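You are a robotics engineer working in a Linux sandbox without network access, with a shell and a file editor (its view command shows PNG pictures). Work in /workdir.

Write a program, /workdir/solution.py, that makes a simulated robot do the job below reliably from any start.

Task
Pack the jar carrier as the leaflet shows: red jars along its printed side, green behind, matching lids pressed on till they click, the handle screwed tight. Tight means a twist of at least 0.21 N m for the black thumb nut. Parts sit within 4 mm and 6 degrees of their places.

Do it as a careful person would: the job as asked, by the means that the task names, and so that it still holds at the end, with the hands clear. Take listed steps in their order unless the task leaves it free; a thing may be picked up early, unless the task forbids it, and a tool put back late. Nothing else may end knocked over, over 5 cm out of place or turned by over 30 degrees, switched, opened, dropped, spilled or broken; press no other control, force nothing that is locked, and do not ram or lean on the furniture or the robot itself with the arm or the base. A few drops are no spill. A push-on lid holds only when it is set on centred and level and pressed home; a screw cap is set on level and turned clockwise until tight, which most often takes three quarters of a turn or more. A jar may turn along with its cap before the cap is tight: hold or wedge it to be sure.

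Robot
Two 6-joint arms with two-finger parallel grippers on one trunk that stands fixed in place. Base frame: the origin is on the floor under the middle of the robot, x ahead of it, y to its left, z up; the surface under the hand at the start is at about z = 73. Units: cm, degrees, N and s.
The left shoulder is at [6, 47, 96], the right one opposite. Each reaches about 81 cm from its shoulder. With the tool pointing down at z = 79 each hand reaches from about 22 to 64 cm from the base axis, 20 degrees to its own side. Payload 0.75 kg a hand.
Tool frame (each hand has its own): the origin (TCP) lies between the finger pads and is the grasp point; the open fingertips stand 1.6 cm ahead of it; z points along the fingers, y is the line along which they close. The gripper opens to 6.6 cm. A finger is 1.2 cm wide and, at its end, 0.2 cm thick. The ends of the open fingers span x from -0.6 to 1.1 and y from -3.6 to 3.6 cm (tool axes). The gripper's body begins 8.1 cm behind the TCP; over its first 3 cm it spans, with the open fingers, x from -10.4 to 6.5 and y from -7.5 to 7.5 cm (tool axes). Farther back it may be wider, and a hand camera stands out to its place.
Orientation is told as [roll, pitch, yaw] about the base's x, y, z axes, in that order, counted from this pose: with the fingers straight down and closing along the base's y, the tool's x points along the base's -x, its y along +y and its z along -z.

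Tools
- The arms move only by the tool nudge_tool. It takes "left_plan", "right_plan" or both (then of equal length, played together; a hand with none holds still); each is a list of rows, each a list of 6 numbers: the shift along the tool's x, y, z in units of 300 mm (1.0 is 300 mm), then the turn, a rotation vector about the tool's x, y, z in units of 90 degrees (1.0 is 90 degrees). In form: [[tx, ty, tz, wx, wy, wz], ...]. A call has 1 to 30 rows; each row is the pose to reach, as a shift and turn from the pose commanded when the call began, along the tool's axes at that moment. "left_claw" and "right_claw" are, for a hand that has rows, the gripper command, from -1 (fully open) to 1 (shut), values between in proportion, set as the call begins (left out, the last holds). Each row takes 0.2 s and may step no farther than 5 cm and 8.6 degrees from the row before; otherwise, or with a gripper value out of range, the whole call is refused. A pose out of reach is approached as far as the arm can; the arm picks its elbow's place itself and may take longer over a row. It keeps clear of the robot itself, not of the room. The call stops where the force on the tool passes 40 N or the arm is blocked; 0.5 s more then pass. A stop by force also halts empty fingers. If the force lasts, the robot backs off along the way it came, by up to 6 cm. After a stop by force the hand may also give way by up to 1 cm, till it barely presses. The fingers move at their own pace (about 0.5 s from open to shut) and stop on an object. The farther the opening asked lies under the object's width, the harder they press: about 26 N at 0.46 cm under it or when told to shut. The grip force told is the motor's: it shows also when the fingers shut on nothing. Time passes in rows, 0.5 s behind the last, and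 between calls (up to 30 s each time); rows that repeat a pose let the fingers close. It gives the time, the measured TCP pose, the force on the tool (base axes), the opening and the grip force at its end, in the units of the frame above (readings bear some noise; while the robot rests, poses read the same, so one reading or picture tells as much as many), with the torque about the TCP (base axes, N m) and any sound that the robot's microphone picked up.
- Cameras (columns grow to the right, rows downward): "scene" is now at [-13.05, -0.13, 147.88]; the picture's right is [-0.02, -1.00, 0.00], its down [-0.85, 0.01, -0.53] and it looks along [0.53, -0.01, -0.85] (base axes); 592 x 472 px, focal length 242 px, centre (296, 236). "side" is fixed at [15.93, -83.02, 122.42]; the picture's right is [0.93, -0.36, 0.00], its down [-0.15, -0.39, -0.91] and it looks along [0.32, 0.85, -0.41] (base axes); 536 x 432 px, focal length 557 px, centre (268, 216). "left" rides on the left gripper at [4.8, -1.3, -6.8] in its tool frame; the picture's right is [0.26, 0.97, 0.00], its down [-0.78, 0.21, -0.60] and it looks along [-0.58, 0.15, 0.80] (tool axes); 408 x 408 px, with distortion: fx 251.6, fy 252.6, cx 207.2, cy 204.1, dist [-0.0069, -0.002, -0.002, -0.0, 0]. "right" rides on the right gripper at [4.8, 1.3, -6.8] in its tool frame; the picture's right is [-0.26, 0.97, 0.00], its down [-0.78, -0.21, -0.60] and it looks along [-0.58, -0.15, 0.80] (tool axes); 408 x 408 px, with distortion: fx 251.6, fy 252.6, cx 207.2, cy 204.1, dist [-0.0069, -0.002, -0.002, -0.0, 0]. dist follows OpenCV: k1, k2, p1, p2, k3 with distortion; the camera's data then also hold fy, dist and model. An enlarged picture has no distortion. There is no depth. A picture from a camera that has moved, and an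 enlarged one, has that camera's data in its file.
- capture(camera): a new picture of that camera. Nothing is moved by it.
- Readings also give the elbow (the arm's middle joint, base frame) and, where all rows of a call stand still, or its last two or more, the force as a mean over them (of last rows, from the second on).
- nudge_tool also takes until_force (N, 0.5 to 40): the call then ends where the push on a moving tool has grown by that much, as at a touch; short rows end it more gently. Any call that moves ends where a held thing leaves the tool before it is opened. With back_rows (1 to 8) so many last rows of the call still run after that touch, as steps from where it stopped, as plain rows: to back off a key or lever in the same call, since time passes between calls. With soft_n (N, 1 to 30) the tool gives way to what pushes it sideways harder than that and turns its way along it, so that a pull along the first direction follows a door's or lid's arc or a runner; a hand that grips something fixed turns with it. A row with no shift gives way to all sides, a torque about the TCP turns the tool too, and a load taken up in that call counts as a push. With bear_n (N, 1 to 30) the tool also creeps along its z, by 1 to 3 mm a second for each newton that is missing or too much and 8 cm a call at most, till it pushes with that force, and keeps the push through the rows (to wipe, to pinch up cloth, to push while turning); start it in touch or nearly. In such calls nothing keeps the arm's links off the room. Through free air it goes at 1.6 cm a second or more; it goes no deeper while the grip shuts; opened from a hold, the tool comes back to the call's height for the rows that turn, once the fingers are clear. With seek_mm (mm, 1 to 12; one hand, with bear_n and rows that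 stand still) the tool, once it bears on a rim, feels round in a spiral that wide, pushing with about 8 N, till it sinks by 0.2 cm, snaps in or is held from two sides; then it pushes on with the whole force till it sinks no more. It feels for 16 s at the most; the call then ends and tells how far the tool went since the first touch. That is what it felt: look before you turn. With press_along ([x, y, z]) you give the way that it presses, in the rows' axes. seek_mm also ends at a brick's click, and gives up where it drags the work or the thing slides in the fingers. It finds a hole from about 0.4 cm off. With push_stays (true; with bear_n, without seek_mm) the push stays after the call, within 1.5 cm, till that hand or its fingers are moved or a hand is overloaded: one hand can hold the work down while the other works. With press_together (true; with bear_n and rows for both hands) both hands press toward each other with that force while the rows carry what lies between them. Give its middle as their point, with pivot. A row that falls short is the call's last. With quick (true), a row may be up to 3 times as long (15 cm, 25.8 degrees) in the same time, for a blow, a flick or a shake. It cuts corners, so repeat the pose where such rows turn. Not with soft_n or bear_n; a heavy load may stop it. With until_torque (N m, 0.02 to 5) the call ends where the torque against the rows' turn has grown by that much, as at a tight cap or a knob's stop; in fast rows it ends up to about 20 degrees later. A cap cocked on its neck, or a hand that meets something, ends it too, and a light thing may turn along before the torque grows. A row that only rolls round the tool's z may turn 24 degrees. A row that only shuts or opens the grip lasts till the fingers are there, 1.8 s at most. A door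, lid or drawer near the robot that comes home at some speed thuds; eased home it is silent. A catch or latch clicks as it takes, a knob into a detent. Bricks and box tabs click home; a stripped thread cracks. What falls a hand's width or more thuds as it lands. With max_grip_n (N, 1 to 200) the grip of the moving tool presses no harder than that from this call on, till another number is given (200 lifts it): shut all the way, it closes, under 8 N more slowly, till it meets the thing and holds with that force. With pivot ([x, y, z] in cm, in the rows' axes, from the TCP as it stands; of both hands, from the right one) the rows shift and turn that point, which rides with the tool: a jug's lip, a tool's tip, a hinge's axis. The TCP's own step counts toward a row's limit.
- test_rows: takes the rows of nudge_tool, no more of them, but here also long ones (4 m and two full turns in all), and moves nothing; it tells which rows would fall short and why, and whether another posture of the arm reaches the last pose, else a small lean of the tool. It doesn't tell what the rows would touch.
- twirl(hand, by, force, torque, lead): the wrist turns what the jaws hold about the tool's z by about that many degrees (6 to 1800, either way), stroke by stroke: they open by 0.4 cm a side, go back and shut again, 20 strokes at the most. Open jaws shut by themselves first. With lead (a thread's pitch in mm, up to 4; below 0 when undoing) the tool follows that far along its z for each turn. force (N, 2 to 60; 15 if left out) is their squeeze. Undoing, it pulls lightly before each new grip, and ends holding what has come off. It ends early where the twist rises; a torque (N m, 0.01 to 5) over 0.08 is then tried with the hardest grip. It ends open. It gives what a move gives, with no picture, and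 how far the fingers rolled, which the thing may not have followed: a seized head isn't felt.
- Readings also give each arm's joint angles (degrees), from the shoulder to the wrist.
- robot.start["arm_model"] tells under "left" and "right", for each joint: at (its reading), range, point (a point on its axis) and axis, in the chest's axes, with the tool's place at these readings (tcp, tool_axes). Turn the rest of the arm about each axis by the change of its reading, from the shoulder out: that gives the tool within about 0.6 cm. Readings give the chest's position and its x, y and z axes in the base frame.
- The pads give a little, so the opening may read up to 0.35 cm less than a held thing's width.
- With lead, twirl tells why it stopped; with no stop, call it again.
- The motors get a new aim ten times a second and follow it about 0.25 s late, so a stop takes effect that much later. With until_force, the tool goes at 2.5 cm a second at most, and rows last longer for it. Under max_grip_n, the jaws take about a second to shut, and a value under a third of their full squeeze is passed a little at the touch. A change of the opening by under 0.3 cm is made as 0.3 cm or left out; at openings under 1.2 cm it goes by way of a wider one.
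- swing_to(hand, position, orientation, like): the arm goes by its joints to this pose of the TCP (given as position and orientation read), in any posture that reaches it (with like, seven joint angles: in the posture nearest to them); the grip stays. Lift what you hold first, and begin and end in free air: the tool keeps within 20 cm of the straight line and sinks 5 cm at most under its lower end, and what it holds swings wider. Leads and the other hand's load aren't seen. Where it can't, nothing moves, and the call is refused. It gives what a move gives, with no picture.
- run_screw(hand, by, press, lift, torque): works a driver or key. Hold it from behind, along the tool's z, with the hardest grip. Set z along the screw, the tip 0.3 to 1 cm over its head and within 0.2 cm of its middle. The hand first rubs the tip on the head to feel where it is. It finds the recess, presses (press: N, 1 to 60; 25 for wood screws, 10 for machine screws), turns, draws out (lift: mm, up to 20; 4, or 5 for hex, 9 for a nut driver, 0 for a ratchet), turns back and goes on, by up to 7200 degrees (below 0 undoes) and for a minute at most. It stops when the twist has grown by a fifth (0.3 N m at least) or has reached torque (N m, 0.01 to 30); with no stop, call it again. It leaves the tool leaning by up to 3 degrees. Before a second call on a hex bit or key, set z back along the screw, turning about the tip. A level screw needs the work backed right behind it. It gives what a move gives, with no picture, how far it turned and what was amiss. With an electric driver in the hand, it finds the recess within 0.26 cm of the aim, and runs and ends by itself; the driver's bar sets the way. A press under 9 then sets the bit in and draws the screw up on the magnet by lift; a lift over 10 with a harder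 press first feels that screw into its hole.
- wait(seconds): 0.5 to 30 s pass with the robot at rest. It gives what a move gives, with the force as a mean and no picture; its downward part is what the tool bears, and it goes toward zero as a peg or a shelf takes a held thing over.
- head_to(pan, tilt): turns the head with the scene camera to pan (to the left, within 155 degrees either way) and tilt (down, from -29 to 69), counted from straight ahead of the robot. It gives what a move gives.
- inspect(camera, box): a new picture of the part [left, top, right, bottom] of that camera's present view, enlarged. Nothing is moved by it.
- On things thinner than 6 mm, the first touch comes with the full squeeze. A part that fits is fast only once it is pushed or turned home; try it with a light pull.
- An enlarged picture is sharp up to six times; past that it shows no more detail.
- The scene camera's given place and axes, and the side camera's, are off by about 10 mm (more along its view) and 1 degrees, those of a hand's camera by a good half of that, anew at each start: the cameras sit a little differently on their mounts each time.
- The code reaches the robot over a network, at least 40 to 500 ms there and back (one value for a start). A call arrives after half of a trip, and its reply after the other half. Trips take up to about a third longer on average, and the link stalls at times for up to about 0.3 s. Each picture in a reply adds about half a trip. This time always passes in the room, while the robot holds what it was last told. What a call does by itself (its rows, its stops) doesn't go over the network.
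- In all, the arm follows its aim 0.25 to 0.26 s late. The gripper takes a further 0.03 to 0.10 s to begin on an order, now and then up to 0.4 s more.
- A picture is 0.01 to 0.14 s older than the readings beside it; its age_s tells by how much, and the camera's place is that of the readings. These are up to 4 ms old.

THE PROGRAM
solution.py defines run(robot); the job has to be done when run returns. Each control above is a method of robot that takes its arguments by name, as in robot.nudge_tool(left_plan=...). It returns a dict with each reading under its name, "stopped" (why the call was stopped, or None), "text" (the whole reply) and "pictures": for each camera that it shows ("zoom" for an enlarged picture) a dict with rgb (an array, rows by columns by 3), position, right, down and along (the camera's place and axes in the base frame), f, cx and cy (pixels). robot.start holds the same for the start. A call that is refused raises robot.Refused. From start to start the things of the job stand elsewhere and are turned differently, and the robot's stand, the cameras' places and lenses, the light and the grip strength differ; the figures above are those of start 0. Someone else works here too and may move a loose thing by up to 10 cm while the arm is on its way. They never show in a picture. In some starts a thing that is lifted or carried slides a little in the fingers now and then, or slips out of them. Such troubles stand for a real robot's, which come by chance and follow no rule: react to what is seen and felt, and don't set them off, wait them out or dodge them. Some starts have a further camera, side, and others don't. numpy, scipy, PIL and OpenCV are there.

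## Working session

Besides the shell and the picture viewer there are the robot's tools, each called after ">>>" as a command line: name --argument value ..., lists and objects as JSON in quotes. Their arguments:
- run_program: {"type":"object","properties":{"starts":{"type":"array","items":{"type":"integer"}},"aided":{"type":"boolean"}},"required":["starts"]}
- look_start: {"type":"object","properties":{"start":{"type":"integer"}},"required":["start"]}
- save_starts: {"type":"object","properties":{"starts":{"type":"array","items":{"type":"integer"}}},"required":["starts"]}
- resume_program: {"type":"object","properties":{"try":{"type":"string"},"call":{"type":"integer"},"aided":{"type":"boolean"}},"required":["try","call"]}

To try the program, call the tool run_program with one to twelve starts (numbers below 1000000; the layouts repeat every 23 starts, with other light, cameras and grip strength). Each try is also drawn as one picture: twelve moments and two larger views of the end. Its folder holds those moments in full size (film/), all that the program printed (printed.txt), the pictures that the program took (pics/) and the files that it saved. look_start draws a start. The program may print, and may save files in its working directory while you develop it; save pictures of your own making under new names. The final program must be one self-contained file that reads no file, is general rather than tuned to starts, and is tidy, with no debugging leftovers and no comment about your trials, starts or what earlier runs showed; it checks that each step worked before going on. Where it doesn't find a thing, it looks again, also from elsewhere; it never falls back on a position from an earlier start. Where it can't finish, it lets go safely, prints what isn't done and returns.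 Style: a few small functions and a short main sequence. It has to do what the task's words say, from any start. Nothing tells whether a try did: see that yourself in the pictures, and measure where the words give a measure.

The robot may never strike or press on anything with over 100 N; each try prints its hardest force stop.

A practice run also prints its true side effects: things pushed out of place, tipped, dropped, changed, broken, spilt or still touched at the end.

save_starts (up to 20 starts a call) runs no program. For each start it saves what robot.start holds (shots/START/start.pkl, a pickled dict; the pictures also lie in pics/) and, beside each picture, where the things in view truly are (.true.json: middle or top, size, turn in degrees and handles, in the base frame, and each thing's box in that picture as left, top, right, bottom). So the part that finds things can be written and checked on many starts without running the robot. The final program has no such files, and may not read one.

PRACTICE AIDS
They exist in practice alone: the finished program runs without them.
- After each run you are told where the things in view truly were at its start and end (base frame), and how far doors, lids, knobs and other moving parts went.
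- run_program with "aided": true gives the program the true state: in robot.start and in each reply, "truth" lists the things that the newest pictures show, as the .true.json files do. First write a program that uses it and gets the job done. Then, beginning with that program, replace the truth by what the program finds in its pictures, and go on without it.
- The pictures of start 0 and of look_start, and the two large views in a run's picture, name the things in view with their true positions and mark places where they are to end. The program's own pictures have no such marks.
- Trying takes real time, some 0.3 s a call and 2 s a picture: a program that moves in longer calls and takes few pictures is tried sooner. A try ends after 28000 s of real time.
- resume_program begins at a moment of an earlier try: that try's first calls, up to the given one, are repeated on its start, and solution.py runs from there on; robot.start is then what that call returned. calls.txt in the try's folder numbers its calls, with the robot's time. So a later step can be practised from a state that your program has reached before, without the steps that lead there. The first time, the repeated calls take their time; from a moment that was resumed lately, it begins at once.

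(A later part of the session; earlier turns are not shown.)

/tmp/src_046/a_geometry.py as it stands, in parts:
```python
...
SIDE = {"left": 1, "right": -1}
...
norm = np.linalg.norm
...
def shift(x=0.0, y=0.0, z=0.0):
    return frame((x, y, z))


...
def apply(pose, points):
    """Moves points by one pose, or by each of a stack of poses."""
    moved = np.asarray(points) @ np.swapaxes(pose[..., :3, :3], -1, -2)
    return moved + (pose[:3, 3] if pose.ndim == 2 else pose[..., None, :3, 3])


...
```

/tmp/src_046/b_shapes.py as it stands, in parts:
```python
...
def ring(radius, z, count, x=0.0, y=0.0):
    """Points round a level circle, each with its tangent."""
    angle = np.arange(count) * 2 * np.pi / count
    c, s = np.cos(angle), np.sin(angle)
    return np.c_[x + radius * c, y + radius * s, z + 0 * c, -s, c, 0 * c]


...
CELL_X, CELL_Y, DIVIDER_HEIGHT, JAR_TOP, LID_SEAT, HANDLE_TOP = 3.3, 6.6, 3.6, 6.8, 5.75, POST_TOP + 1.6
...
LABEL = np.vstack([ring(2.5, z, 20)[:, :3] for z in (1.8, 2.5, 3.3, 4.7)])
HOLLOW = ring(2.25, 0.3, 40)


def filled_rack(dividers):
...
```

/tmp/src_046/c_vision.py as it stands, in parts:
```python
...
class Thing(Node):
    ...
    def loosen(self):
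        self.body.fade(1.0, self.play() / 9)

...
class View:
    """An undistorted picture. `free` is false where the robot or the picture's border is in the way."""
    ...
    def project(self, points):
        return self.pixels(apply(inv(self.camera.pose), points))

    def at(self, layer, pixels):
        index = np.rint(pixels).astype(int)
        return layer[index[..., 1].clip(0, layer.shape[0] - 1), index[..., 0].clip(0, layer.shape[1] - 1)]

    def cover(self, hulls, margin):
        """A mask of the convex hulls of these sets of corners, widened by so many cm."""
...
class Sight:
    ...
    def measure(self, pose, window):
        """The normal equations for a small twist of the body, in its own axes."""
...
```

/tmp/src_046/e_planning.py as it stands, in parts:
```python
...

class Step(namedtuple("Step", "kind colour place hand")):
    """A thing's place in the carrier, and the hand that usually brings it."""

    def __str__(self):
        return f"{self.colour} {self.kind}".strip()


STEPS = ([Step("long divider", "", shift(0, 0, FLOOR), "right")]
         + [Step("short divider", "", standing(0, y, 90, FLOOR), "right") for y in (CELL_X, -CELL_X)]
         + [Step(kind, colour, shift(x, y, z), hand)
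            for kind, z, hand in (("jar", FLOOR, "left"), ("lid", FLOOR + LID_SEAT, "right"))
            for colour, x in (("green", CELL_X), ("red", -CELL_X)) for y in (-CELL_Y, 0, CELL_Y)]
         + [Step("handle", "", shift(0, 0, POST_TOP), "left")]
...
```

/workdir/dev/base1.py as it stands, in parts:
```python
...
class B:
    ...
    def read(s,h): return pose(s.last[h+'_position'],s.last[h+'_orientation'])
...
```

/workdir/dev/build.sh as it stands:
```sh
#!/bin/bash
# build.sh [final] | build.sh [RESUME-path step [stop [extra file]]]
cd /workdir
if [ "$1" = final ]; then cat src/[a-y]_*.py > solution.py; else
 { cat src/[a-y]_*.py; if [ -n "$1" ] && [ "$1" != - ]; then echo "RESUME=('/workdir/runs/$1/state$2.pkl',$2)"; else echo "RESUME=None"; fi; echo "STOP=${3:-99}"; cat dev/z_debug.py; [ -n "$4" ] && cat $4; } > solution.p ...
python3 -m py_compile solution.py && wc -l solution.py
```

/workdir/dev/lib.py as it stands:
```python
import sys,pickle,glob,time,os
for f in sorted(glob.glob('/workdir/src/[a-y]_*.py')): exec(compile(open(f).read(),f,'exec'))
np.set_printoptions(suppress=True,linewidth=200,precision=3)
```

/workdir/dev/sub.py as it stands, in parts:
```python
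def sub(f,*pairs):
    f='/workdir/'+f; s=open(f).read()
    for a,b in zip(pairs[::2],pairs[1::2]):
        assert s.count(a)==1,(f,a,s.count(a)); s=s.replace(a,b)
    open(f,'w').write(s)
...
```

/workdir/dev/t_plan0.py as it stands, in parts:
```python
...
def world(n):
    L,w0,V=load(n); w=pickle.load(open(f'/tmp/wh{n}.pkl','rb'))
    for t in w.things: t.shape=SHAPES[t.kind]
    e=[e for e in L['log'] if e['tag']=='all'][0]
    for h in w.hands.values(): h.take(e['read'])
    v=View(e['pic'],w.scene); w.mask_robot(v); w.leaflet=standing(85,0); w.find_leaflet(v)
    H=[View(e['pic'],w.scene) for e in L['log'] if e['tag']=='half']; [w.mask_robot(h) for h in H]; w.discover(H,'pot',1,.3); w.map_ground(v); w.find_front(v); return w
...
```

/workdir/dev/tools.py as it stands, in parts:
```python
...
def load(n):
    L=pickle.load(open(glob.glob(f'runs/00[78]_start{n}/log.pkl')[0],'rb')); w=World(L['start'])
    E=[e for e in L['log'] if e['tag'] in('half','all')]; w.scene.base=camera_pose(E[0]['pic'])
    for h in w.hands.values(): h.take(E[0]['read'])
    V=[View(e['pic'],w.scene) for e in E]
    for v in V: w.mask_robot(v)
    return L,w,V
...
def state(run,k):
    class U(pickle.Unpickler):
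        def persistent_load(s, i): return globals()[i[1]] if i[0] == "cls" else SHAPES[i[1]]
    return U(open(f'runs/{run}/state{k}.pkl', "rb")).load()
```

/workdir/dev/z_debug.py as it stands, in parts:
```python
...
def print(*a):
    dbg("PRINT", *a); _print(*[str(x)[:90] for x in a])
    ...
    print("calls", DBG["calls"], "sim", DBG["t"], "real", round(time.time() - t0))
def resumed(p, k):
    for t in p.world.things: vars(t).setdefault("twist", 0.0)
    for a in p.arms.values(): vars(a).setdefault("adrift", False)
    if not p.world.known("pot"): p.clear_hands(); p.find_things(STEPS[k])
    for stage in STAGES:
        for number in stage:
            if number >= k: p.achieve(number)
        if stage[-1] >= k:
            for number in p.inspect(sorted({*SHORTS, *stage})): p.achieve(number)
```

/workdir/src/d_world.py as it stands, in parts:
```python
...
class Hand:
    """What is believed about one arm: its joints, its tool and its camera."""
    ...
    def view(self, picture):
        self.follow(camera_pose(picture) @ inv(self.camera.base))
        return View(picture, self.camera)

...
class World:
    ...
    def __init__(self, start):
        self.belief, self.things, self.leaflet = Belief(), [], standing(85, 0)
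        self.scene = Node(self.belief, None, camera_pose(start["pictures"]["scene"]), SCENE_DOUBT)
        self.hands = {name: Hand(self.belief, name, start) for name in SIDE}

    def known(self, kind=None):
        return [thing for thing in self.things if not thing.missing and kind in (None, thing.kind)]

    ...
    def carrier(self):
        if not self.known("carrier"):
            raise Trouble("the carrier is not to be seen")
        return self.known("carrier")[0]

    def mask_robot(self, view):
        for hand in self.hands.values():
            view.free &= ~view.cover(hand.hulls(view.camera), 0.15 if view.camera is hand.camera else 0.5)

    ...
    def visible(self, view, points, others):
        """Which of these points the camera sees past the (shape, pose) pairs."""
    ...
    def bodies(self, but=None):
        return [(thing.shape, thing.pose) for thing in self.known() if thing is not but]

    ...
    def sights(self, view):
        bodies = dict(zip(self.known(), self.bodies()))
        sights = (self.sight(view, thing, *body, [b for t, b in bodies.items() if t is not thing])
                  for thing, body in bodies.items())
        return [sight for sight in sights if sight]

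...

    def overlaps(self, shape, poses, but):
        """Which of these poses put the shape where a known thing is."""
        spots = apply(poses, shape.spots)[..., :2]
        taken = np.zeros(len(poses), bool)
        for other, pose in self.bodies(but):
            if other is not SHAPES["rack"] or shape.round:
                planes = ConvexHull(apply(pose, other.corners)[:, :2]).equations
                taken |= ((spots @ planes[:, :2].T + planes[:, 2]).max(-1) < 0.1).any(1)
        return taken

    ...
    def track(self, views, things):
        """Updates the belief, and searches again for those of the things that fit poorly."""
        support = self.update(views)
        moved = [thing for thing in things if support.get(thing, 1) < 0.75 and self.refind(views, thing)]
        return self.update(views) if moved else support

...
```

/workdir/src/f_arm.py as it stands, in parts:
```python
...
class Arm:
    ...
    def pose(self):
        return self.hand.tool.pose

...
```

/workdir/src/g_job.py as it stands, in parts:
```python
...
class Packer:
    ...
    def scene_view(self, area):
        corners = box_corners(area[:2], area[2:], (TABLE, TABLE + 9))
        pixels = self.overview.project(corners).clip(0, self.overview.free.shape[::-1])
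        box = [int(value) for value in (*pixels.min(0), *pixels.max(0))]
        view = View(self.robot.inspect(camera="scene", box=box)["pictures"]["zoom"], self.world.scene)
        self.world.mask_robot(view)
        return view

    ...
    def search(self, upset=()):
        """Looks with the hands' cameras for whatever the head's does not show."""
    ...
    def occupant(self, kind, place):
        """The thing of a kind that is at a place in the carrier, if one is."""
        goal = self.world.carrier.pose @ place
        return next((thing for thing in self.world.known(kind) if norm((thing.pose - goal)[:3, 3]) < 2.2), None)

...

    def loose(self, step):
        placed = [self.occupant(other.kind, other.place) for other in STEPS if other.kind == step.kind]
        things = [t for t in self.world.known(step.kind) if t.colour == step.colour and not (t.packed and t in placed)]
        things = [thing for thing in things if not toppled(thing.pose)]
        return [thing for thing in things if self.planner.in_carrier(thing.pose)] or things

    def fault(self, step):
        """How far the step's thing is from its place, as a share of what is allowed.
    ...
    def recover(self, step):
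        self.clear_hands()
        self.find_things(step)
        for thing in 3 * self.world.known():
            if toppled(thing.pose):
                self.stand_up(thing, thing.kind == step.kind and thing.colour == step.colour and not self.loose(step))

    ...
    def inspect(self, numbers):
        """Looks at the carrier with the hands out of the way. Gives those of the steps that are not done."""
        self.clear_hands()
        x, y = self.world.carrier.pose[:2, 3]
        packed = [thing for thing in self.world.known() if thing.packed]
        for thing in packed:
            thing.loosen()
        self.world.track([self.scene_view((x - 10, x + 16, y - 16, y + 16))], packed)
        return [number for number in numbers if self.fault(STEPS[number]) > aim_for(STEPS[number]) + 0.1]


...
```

View /tmp/m.png

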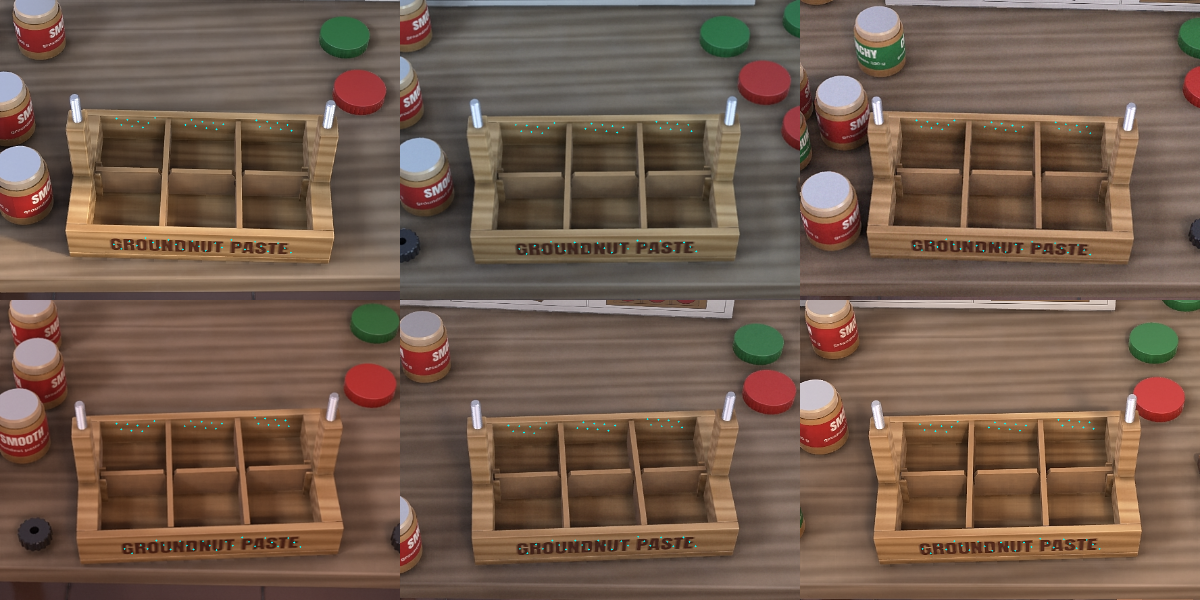

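```bash
cd /workdir && export OMP_NUM_THREADS=1 OPENBLAS_NUM_THREADS=1; python3 - <<'E'
exec(open('dev/sub.py').read())
sub('src/b_shapes.py','''HOLLOW = ring(2.25, 0.3, 40)
''','''HOLLOW = ring(2.25, 0.3, 40)
LETTERING = np.array([(-7.15, y, z) for y in np.arange(-8, 8, 0.2) for z in np.arange(1.6, 3.7, 0.2)])
''')
sub('src/d_world.py','''        self.hands = {name: Hand(self.belief, name, start) for name in SIDE}
''','''        self.hands = {name: Hand(self.belief, name, start) for name in SIDE}
        self.row_colours = {"front": "red", "back": "green"}
''','''    def overlaps(self, shape, poses, but):
''','''    def note_print(self, view):
        """Gives the red jars the back row if the carrier's front wall shows no print."""
        points = apply(self.carrier.pose, LETTERING)
        shades = view.at(view.image, view.project(points[self.visible(view, points, self.bodies(self.carrier))])).mean(1)
        if len(shades) > len(points) / 2 and np.mean(shades < np.percentile(shades, 80) - 0.3) < 0.12:
            self.row_colours = {"front": "green", "back": "red"}

    def overlaps(self, shape, poses, but):
''')
sub('src/e_planning.py','"kind colour place hand"','"kind row place hand"','f"{self.colour} {self.kind}".strip()','f"{self.row} {self.kind}".strip()',
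'[Step(kind, colour, shift(x, y, z), hand)','[Step(kind, row, shift(x, y, z), hand)',
'for colour, x in (("green", CELL_X), ("red", -CELL_X))','for row, x in (("back", CELL_X), ("front", -CELL_X))')
sub('src/g_job.py','''    def loose(self, step):
        placed = [self.occupant(other.kind, other.place) for other in STEPS if other.kind == step.kind]
        things = [t for t in self.world.known(step.kind) if t.colour == step.colour and not (t.packed and t in placed)]
''','''    def suits(self, thing, step):
        return thing.kind == step.kind and thing.colour == self.world.row_colours.get(step.row, "")

    def loose(self, step):
        placed = [self.occupant(other.kind, other.place) for other in STEPS if other.kind == step.kind]
        things = [t for t in self.world.known() if self.suits(t, step) and not (t.packed and t in placed)]
''','thing.kind == step.kind and thing.colour == step.colour and not self.loose(step))','self.suits(thing, step) and not self.loose(step))',
'''        self.world.track([self.scene_view((x - 10, x + 16, y - 16, y + 16))], packed)
''','''        view = self.scene_view((x - 10, x + 16, y - 16, y + 16))
        if self.world.track([view], packed).get(self.world.carrier, 0) > 0.8 and not any(t.kind == "jar" for t in packed):
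            self.world.note_print(view)
''')
E
grep -n "\.colour" dev/z_debug.py dev/smoke.py dev/t_plan.py dev/t_route.py src/*.py | cut -c1-210; cat dev/smoke.py | cut -c1-240; grep -h -B1 " INSPECT" runs/046_start11[2-5]/log.txt | cut -c1-120 | head -4
```

```text
dev/z_debug.py:83:    step = STEPS[k]; dbg(f"STEP {k} {step.colour} {step.kind}")
src/c_vision.py:81:        return f"{self.colour} {self.kind}".strip()
src/g_job.py:510:        return thing.kind == step.kind and thing.colour == self.world.row_colours.get(step.row, "")
# runs solution.py against an ideal mock robot with blind looks; catches plain Python errors
import sys,os,pickle,glob,runpy,numpy as np
from scipy.spatial.transform import Rotation
n=int(sys.argv[1]) if len(sys.argv)>1 else 9; faults=set(map(int,sys.argv[2:]))
L=pickle.load(open(glob.glob(f'/workdir/runs/00[78]_start{n}/log.pkl')[0],'rb'))
os.makedirs('/tmp/smoke',exist_ok=True); os.chdir('/tmp/smoke')
G={'__name__':'sol'}; exec(compile(open('/workdir/solution.py').read(),'solution.py','exec'),G)
E=L['log']; scene=[e for e in E if e['tag'] in('half','all')]; P=[None]
init=G['Packer'].__init__
def _init(s,r): init(s,r); P[0]=s
G['Packer'].__init__=_init
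G['Packer'].look=lambda s,arm,things,scene=False:{t:1 for t in things}
def blind(s,step):
    for t in s.dropped: t.lost=False; t.put(s.homes[t][1],t.play(),s.homes[t][0])
    s.dropped=[]
_fault=G['Packer'].fault
G['Packer'].fault=lambda s,step:_fault(s,step)/3
G['Packer'].find_things=blind
def _ins(s,numbers):
    s.clear_hands(); return []
G['Packer'].inspect=_ins
class R:
    class Refused(Exception): pass
    def __init__(s): s.start=L['start']; s.state={k:v for k,v in scene[0]['read'].items()}; s.k=0; s.cmd={}; s.n=0; s.near={}
    def reply(s,**k):
        s.n+=1; return {**s.state,'stopped':None,'text':'heard: snap\nok','time':float(s.n),**k}
    def head_to(s,**k): return s.reply()
    def wait(s,**k): return s.reply()
    def swing_to(s,hand,position,orientation): s.cmd[hand]=G['tool_at'](position,orientation); return s.reply()
    def capture(s,camera):
        e=scene[2] if camera=='scene' else [e for e in E if e['tag']=='park' and e['cam']==camera][0]; return {'pictures':{camera:dict(e['pic'])},'text':''}
    def inspect(s,camera,box): s.k+=1; return {'pictures':{'zoom':dict(scene[(s.k-1)%3]['pic'])},'text':''}
    def twirl(s,hand,**k): s.state[hand+'_gripper_width']=3.8; return s.reply(text='the twist reached 0.3 N m')
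    def nudge_tool(s,**k):
        for h in('left','right'):
            if h+'_plan' not in k: continue
            rows=np.array(k[h+'_plan'])*np.repeat((30,np.pi/2),3); T=[np.eye(4)]+[G['twist'](r) for r in rows]
            for a,b in zip(T,T[1:]):
                d=G['untwist'](np.linalg.inv(a)@b); assert np.linalg.norm(d[:3])<=5 and np.degrees(np.linalg.norm(d[3:]))<=(24 if np.abs(d[:5]).max()<1e-6 else 8.6)
            s.cmd[h]=s.cmd[h]@T[-1]; q=G['joints_for'](h,s.cmd[h]); q=q+G['sagging'](q)*0.8; pose=G['joint_frames'](h,q)[-1]
            s.state[h+'_position']=pose[:3,3].tolist(); s.state[h+'_orientation']=Rotation.from_matrix((pose@G['DOWN'].T)[:3,:3]).as_euler('xyz',degrees=True).tolist()
            if h+'_claw' in k:
                w=(1-k[h+'_claw'])*3.3
                if w<0.01:
                    t=min([t for t in P[0].world.known() if t.kind in G['WIDTHS']],key=lambda t:np.linalg.norm((t.pose-pose)[:3,3]+(0,0,t.shape.height))); w=G['WIDTHS'][t.kind]-0.12
                s.state[h+'_gripper_width']=w
            if 'until_torque' in k:
                s.strokes=getattr(s,'strokes',0)+1
                if s.strokes%7==0: s.state[h+'_wrist_torque']=[0,0,0.4]; return s.reply(stopped='the torque grew')
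            if s.n+1 in faults: s.state[h+'_gripper_width']=0.0; return s.reply(stopped='the held thing left the tool')
        return s.reply()
G['run'](R())
 159  310.1   look#70 scene mean 0.94 n9 short divider 0.96 d[-0.02 -0.01 -0.  ]; short divider 0.95 d[-0.03 -0.03 -0.01
 159  310.1 INSPECT [] [0.13 0.05 0.03  inf  inf  inf  inf  inf  inf  inf  inf  inf  inf  inf  inf  inf  inf  inf]
--
 313  571.3   look#141 scene mean 0.93 n12 red jar 0.91 d[-0.01 -0.01  0.01]; red jar 0.91 d[-0.01  0.02  0.01]; green j
```

```bash
cd /workdir && export OMP_NUM_THREADS=1 OPENBLAS_NUM_THREADS=1; sed -i 's/dbg(f"STEP {k} {step.colour} {step.kind}")/dbg(f"STEP {k} {step}")/; s/^def resumed(p, k):/def resumed(p, k):\n    vars(p.world).setdefault("row_colours", {"front": "red", "back": "green"})/' dev/z_debug.py; dev/build.sh - 0 99; cat > dev/t_print2.py <<'E'
exec(open('dev/tools.py').read())
import re
for d in sorted(glob.glob('runs/046_start*')):
    L=open(d+'/log.txt').read().splitlines(); i=[k for k,l in enumerate(L) if ' INSPECT' in l]
    n=int(re.search(r'look#(\d+)',[l for l in L[:i[0]] if 'look#' in l][-1]).group(1))
    o=pickle.load(open(f'{d}/o{n:03d}_scene.pkl','rb'))
    pics=sorted(glob.glob(f'{d}/pics/*.png'),key=lambda f:int(os.path.basename(f).split('_')[0])); pics=[p for p in pics if not os.path.basename(p).startswith('000_')]
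    p=pics[o['pic']]; out=[]
    for blank in (0,1):
        pic=json.load(open(p[:-3]+'json')); pic['rgb']=cv2.imread(p)[...,::-1].copy()
        w=state(d[5:],3)['world']; w.row_colours={"front":"red","back":"green"}; v=View(pic,w.scene)
        if blank:
            m=v.cover([apply(w.carrier.pose,LETTERING*(1,1.08,1))],0.15); pic['rgb'][m]=np.percentile(pic['rgb'][m],80,axis=0); v=View(pic,w.scene)
        s=w.track([v],[]).get(w.carrier,0); w.note_print(v); out.append((round(s,2),w.row_colours['front']))
    print(d[5:],out)
E
python3 dev/t_print2.py; python3 dev/smoke.py 9 | tail -2; sed 's/^G\[.run.\](R())/_fl=G["Packer"].first_look\ndef fl(s): _fl(s); s.world.row_colours={"front":"green","back":"red"}\nG["Packer"].first_look=fl\nG["run"](R()); w=P[0].world; print([(str(t),round(float((np.linalg.inv(w.carrier.pose)@t.pose)[0,3]))) for t in w.known() if t.colour])/' dev/smoke.py > /tmp/smoke2.py; python3 /tmp/smoke2.py 3 | tail -3
```

```text
2500 solution.py
046_start112 [(np.float32(0.94), 'red'), (np.float32(0.94), 'green')]
046_start113 [(np.float32(0.69), 'red'), (np.float32(0.69), 'green')]
046_start114 [(np.float32(0.89), 'red'), (np.float32(0.89), 'green')]
046_start115 [(np.float32(0.92), 'red'), (np.float32(0.92), 'green')]
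046_start116 [(np.float32(0.88), 'red'), (np.float32(0.88), 'green')]
046_start117 [(np.float32(0.82), 'red'), (np.float32(0.82), 'green')]
046_start118 [(np.float32(0.93), 'red'), (np.float32(0.93), 'green')]
046_start119 [(np.float32(0.57), 'red'), (np.float32(0.57), 'green')]
046_start120 [(np.float32(0.61), 'red'), (np.float32(0.61), 'green')]
046_start121 [(np.float32(0.92), 'red'), (np.float32(0.92), 'green')]
046_start122 [(np.float32(0.53), 'red'), (np.float32(0.53), 'green')]
046_start123 [(np.float32(0.89), 'red'), (np.float32(0.89), 'green')]
The carrier is packed.
calls 498 sim 492.0 real 56
The carrier is packed.
calls 555 sim 549.0 real 69
[('red jar', 3), ('green jar', -4), ('red jar', 3), ('red jar', 3), ('red lid', 3), ('green lid', -4), ('green lid', -4), ('red lid', 3), ('green jar', -4), ('green jar', -3), ('red lid', 3), ('green lid', -3)]
```

```bash
cd /workdir && for s in 113 119 120 122; do grep -m1 -B1 " INSPECT" runs/046_start$s/log.txt | head -1 | cut -c1-200; grep -m1 -A3 " INSPECT" runs/046_start$s/log.txt | tail -3 | cut -c1-120; done; sed -n 78,90p dev/z_debug.py | cut -c1-220
```

```text
 155  315.4   look#71 scene mean 0.88 n10 short divider 0.87 d[-0.02 -0.02 -0.01]; short divider 0.88 d[-0.03 -0.06  0.  ]; long divider 0.90 d[-0.17 -0.05 -0.  ] 
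 155  315.4 STEP 3 green jar
 155  315.4 PICK green jar left at [55.48 18.85] cost 4.2 lean 27 tcp [-0.32  0.    6.11]
 156  321.8  move l [9] to [55.16 18.85 83.4 ] lean 27 err [-0.09 -0.18 -0.54] 0.4 dq [-0.21  0.73 -0.33 -0.01  0.05 -0.
 150  337.4   look#68 scene mean 0.85 n8 short divider 0.75 d[-0.02 -0.04  0.  ]; short divider 0.94 d[-0.03 -0.06  0.01]; long divider 0.77 d[-0.16 -0.06  0.  ] 
 150  337.4 STEP 3 green jar
 150  337.4 PICK green jar left at [52.51 23.21] cost 4.2 lean 27 tcp [-0.32  0.    6.11]
 151  343.2  move l [8] to [52.19 23.21 83.4 ] lean 27 err [-0.19  0.15 -0.69] 0.9 dq [ 0.09  0.7   0.04 -0.37  0.09  0.
 217  425.7   look#94 scene mean 0.90 n9 short divider 0.81 d[ 0.44 -0.4  -0.  ]; short divider 0.97 d[-0.01 -0.04  0.  ]; long divider 0.92 d[-0.11 -0.15 -0.  ] 
 217  425.7 STEP 3 green jar
 217  425.7 PULL [46.  2. 73.]
 218  432.8  move l [11, 1] to [41.39  4.24 81.1 ] lean 0 err [-0.29  0.53 -0.74] 1.0 dq [ 0.19  0.01  1.48 -0.18 -0.48 
 151  302.6   look#69 scene mean 0.80 n9 short divider 0.91 d[-0.03 -0.05 -0.01]; short divider 0.86 d[-0.   -0.01  0.  ]; long divider 0.22 d[-0.01 -0.01  0.  ] LOW long divider:0.22
 151  302.6 STEP 3 green jar
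 151  302.6 PICK green jar left at [57.29 25.27] cost 4.3 lean 27 tcp [-0.32  0.    6.11]
 152  308.4  move l [9] to [56.97 25.27 83.4 ] lean 27 err [ 0.01  0.4  -0.7 ] 0.8 dq [ 0.43  0.72  0.01 -0.18 -0.12  0.
    C = standing(*c[0]["centre"][:2], c[0]["yaw"] + 90); dbg("   TRUE carrier", c[0]["centre"], c[0]["yaw"] + 90, "believed", p.world.carrier.pose[:2, 3], round(yaw_of(p.world.carrier.pose), 1))
    for t in T:
        q = apply(inv(C), np.array(t["centre"]))
        if t is not c[0] and abs(q[0]) < 8 and abs(q[1]) < 12: dbg("   TRUE", t["name"], q, "yaw", t["yaw"] - c[0]["yaw"], "tilt", t["tilt"], t["foot_top_z"])
def _pack_b(p, k):
    step = STEPS[k]; dbg(f"STEP {k} {step}")
    state = dict(world=p.world, overview=p.overview, arms={n: {k: v for k, v in vars(a).items() if k != "robot"} for n, a in p.arms.items()}, calls=DBG["calls"], other={k: v for k, v in vars(p).items() if k not in ("robo
    class P(pickle.Pickler):
        def persistent_id(s, o):
            if isinstance(o, type) and o.__name__ in globals() and globals()[o.__name__] is o and o.__module__ == World.__module__: return ("cls", o.__name__)
            if isinstance(o, Shape): return ("shape", [k for k, v in SHAPES.items() if v is o][0])
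    P(open(f"state{k}.pkl", "wb")).dump(state)
    if k >= STOP: raise SystemError("STOP")
```

```bash
cd /workdir && python3 - <<'E'
import cv2, numpy as np
ims=[cv2.imread(f'runs/046_start{f}_scene.jpg') for f in ('122/o069','119/o068')]
ims=[cv2.resize(i,(int(i.shape[1]*560/i.shape[0]),560),interpolation=cv2.INTER_CUBIC) for i in ims]
cv2.imwrite('/tmp/m.png',np.hstack(ims))
E
grep -m1 -B14 " INSPECT" runs/046_start122/log.txt | cut -c1-200;  grep -m1 -A6 " INSPECT" runs/046_start122/log.txt | tail -3| cut -c1-200
```

```text
 142  287.4 SEAT carrier [ 0.  -3.3  0.8]
 143  291.7  move r [8] to [38.37 -4.86 77.48] lean 15 err [ 0.02 -0.12 -0.03] 0.2 dq [-0.11 -0.07  0.2   0.04 -0.08  0.11] F [-2.0, -3.9, 1.8] w 0.4
 144  292.8  press r 1.5 err [ 0.03  0.03 -0.01] 0.2 dq [-0.05 -0.    0.04  0.09 -0.2  -0.  ] F [-3.0, -3.1, 2.5] T [-0.03, 0.06, 0.04] w 0.4
 144  292.8 CENTRE [ 0.  -3.3  0.8]
 145  292.8   look#66 right mean 0.61 n1  
 145  292.8 RELEASE carrier
 146  295.8  grip r (1.4,) w 1.41 f 0.1 F [1.2, 1.7, -0.9]
 147  297.4  move r [4] to [38.5  -4.85 80.53] lean 16 err [-0.1  -0.17 -0.19] 0.4 dq [-0.01 -0.03  0.45 -0.02 -0.2   0.47] F [-0.9, -0.3, -1.3] w 1.41
 148  297.4   look#67 scene mean 0.90 n6 short divider -1.00 d[-0.01 -0.   -0.  ] 
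 149  297.4   look#68 right mean 0.95 n2 short divider 0.94 d[-0.06 -0.05  0.  ] 
 149  297.4    FAULTS [0.26 0.12 0.07]
 149  297.4 CLEAR_HANDS
 150  302.6  move r [4, 9] to [ 30. -38. 100.] lean 40 err [-0.06  0.08  0.53] 1.4 dq [ 0.4  -1.32 -0.11 -0.27 -0.26  0.38] F [2.5, 0.3, 0.4] w 1.41
 151  302.6   look#69 scene mean 0.80 n9 short divider 0.91 d[-0.03 -0.05 -0.01]; short divider 0.86 d[-0.   -0.01  0.  ]; long divider 0.22 d[-0.01 -0.01  0.  ] LOW long divider:0.22
 151  302.6 INSPECT [] [0.26 0.16 0.16  inf  inf  inf  inf  inf  inf  inf  inf  inf  inf  inf  inf  inf  inf  inf]
 153  308.4   look#70 scene mean 0.92 n7 green jar 0.94 d[ 0. -0.  0.] 
 154  308.4   look#71 left mean 0.87 n3  
 155  311.5  move l [2, 2] to [56.98 25.27 81.8 ] lean 27 err [ 0.08  0.08 -0.2 ] 0.5 dq [ 0.09  0.47 -0.57 -0.23  0.58  0.2 ] F [0.0, 0.5, 0.5] w 6.4
```

View /tmp/m.png

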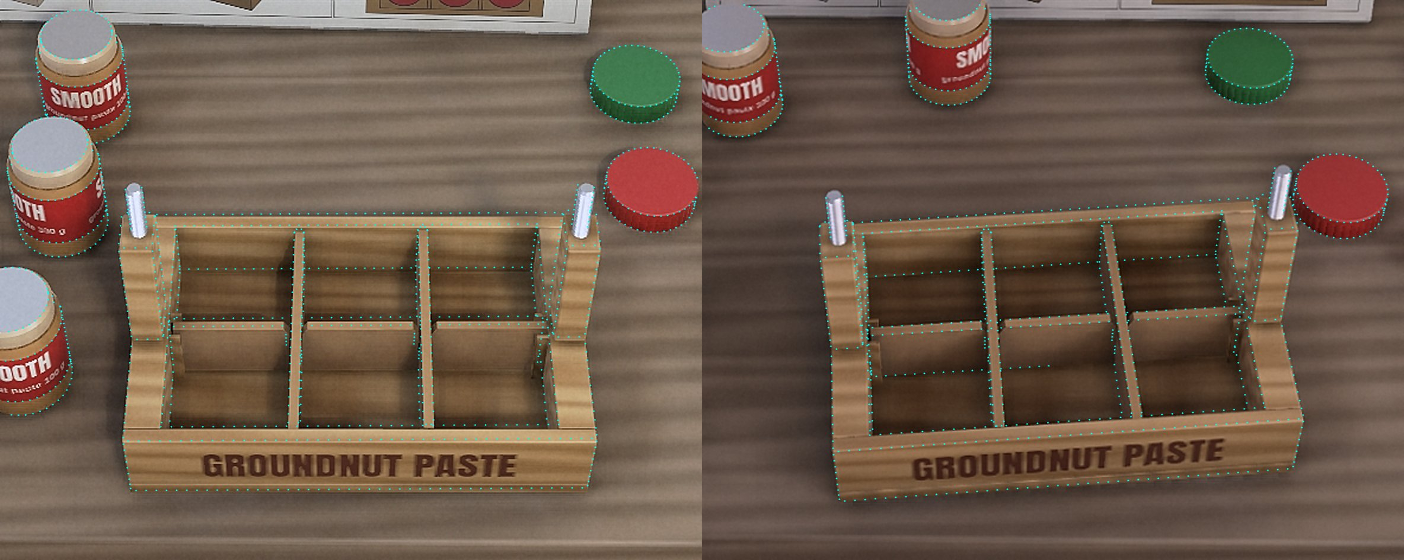

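```bash
cd /workdir && export OMP_NUM_THREADS=1 OPENBLAS_NUM_THREADS=1; python3 - <<'E'
exec(open('dev/sub.py').read())
sub('src/g_job.py','''        x, y = self.world.carrier.pose[:2, 3]
        packed = [thing for thing in self.world.known() if thing.packed]
        for thing in packed:
            thing.loosen()
        view = self.scene_view((x - 10, x + 16, y - 16, y + 16))
        if self.world.track([view], packed).get(self.world.carrier, 0) > 0.8 and not any(t.kind == "jar" for t in packed):
''','''        carrier, packed = self.world.carrier, [thing for thing in self.world.known() if thing.packed]
        for thing in [carrier] + packed:
            thing.loosen()
        x, y = carrier.pose[:2, 3]
        view = self.scene_view((x - 10, x + 16, y - 16, y + 16))
        if self.world.track([view], [carrier] + packed).get(carrier, 0) > 0.7 and all("divider" in t.kind for t in packed):
''')
E
dev/build.sh - 0 99; cat > dev/t_insp.py <<'E'
exec(open('dev/tools.py').read())
import re
for d in sorted(glob.glob('runs/046_start*')):
    L=open(d+'/log.txt').read().splitlines(); I=[k for k,l in enumerate(L) if ' INSPECT' in l]; out=[]
    pics=sorted(glob.glob(f'{d}/pics/*.png'),key=lambda f:int(os.path.basename(f).split('_')[0])); pics=[p for p in pics if not os.path.basename(p).startswith('000_')]
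    for i,k in zip(I,(3,9,15,16)):
        if '[]' not in L[i]: out.append('adjusted'); continue
        n=int(re.search(r'look#(\d+)',[l for l in L[:i] if 'look#' in l][-1]).group(1)); o=pickle.load(open(f'{d}/o{n:03d}_scene.pkl','rb')); p=pics[o['pic']]
        pic=json.load(open(p[:-3]+'json')); pic['rgb']=cv2.imread(p)[...,::-1].copy(); w=state(d[5:],k)['world']; v=View(pic,w.scene); w.mask_robot(v)
        P=Packer.__new__(Packer); P.world=w; f0=max(P.fault(s) for s in STEPS[:k]); c0=w.carrier.pose; s0=[s for s in w.sights(v) if s.node is w.carrier][0]; s0.measure(c0,2)
        things=[w.carrier]+[t for t in w.known() if t.packed]
        for t in things: t.loosen()
        s=w.track([v],things).get(w.carrier,0)
        out.append(f"sup {s0.support:.2f}>{s:.2f} mv {norm((w.carrier.pose-c0)[:2,3]):.2f} fault {f0:.2f}>{max(P.fault(s) for s in STEPS[:k]):.2f}")
    print(d[10:],*out,sep=' | ')
E
python3 dev/t_insp.py
```

```text
2500 solution.py
tart112 | sup 0.94>0.94 mv 0.03 fault 0.13>0.13 | sup 0.92>0.92 mv 0.00 fault 0.35>0.36 | sup 0.94>0.94 mv 0.01 fault 0.42>0.40 | sup 0.95>0.96 mv 0.01 fault 0.43>0.40
tart113 | sup 0.66>0.91 mv 0.07 fault 0.27>0.21 | sup 0.89>0.90 mv 0.01 fault 0.66>0.65 | sup 0.90>0.92 mv 0.01 fault 0.46>0.43 | sup 0.94>0.93 mv 0.01 fault 0.45>0.44
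tart114 | sup 0.88>0.90 mv 0.03 fault 0.24>0.19 | sup 0.92>0.92 mv 0.00 fault 0.43>0.45 | sup 0.91>0.92 mv 0.02 fault 0.30>0.32 | sup 0.92>0.93 mv 0.01 fault 0.32>0.36
tart115 | sup 0.89>0.93 mv 0.04 fault 0.14>0.13 | sup 0.94>0.94 mv 0.01 fault 0.49>0.48 | sup 0.94>0.94 mv 0.02 fault 0.58>0.55 | sup 0.96>0.97 mv 0.02 fault 0.59>0.55
tart116 | sup 0.88>0.89 mv 0.02 fault 0.09>0.09 | sup 0.91>0.93 mv 0.01 fault 0.45>0.45 | sup 0.89>0.92 mv 0.02 fault 0.62>0.60 | sup 0.93>0.94 mv 0.02 fault 0.62>0.61
tart117 | sup 0.75>0.95 mv 0.06 fault 0.23>0.19 | sup 0.93>0.91 mv 0.01 fault 0.46>0.46 | sup 0.93>0.94 mv 0.01 fault 0.52>0.50 | sup 0.94>0.95 mv 0.02 fault 0.49>0.48
tart118 | sup 0.93>0.93 mv 0.01 fault 0.32>0.33 | sup 0.94>0.94 mv 0.01 fault 0.48>0.50 | sup 0.93>0.94 mv 0.02 fault 0.55>0.51 | sup 0.96>0.97 mv 0.01 fault 0.49>0.50
tart119 | sup 0.56>0.86 mv 0.09 fault 0.32>0.19 | sup 0.90>0.90 mv 0.01 fault 0.27>0.28 | sup 0.90>0.90 mv 0.02 fault 0.38>0.33 | sup 0.91>0.92 mv 0.02 fault 0.37>0.33
tart120 | sup 0.60>0.88 mv 0.08 fault 0.49>0.52 | sup 0.91>0.91 mv 0.01 fault 0.55>0.55 | sup 0.87>0.87 mv 0.01 fault 0.39>0.38 | sup 0.92>0.90 mv 0.02 fault 0.40>0.40
tart121 | sup 0.92>0.92 mv 0.01 fault 0.23>0.19 | sup 0.85>0.87 mv 0.01 fault 0.35>0.35 | sup 0.87>0.89 mv 0.02 fault 0.53>0.53 | sup 0.87>0.91 mv 0.02 fault 0.49>0.51
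tart122 | sup 0.52>0.94 mv 0.19 fault 0.26>0.18 | sup 0.94>0.95 mv 0.00 fault 0.54>0.56 | sup 0.96>0.96 mv 0.02 fault 0.37>0.34 | sup 0.97>0.96 mv 0.01 fault 0.31>0.30
tart123 | sup 0.89>0.89 mv 0.01 fault 0.16>0.15 | sup 0.88>0.89 mv 0.01 fault 0.46>0.44 | sup 0.89>0.89 mv 0.02 fault 0.42>0.39 | sup 0.91>0.92 mv 0.02 fault 0.46>0.43
```

```bash
cd /workdir && export OMP_NUM_THREADS=1 OPENBLAS_NUM_THREADS=1; python3 dev/smoke.py 9 | tail -2; dev/build.sh 046_start122 15 16
```

```text
The carrier is packed.
calls 498 sim 492.0 real 56
2500 solution.py
```

>>> resume_program --try "046_start122" --call 449 --aided true

```text
start 122: the program ran to its end; ended at 862 s after 34 calls; force stops 0; side effects: none; picture: runs/047_start122/film.png
truly, at the start (base frame, cm): jar carrier middle [57.1, -2.3, 80.5], turned -88.0 degrees; long divider middle [45.4, -25.5, 75.4], turned -64.0 degrees; short divider middle [39.1, -28.7, 75.4], turned -64.0 degrees; short divider middle [42.2, -27.1, 75.4], turned -64.0 degrees; smooth paste jar middle [41.1, 16.0, 76.4], turned 0.0 degrees; smooth paste jar middle [51.7, 15.1, 76.4], turned -59.0 degrees; smooth paste jar middle [60.2, 14.6, 76.4], turned 16.0 degrees; crunchy paste jar middle [37.0, 23.1, 76.4], turned -78.0 degrees; crunchy paste jar middle [47.9, 25.6, 76.4], turned -75.0 degrees; crunchy paste jar middle [57.5, 25.3, 76.4], turned -118.0 degrees; carrier handle middle [53.0, 31.5, 73.8], turned 0.0 degrees; red jar lid middle [54.0, -18.3, 73.7], turned -90.0 degrees; red jar lid middle [54.0, -26.6, 73.7], turned -90.0 degrees; red jar lid middle [54.2, -36.6, 73.7], turned -88.0 degrees; green jar lid middle [62.5, -18.3, 73.7], turned -90.0 degrees; green jar lid middle [69.7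, -28.7, 73.7], turned -98.0 degrees
truly, at the end (base frame, cm): jar carrier middle [41.5, -1.5, 80.5], turned -90.0 degrees; long divider middle [41.5, -1.6, 75.6], turned -89.0 degrees; short divider middle [41.5, -5.0, 75.6], turned 180.0 degrees; short divider middle [41.4, 1.6, 75.6], turned 180.0 degrees; smooth paste jar middle [38.2, -1.6, 77.2], turned 0.0 degrees; smooth paste jar middle [38.3, -8.2, 77.2], turned -59.0 degrees; smooth paste jar middle [38.3, 5.1, 77.2], turned 91.0 degrees; crunchy paste jar middle [44.9, 5.1, 77.2], turned -63.0 degrees; crunchy paste jar middle [44.8, -1.5, 77.2], turned -120.0 degrees; crunchy paste jar middle [44.9, -8.1, 77.2], turned 168.0 degrees; carrier handle middle [41.4, -1.5, 85.6], turned -89.0 degrees; red jar lid middle [38.2, -1.6, 80.3], turned -45.0 degrees; red jar lid middle [38.3, -8.2, 80.3], turned -165.0 degrees; red jar lid middle [38.3, 5.1, 80.3], turned 17.0 degrees; green jar lid middle [44.8, -1.5, 80.3], turned -91.0 degrees; green jar lid middle [44.9, 5.1, 80.3], turned -38.0 degrees
Looking again: the handle is not where it was
SystemError: STOP
calls 483 sim 861.3 real 112
```

```bash
cd /workdir && rm -rf /tmp/src_048; cp -r src /tmp/src_048; dev/build.sh final; grep -n "open(\|pickle\|DBG\|truth\|import " solution.py; python3 -m pyflakes solution.py 2>/dev/null | head; awk 'length>135' solution.py | wc -l; md5sum solution.py
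```

```text
2376 solution.py
2:import contextlib
3:import functools
4:import itertools
5:from collections import namedtuple
7:import cv2
8:import numpy as np
9:from scipy.spatial import ConvexHull
10:from scipy.spatial.transform import Rotation
1
0a166de1e4907d072757476c2788e395  solution.py
```

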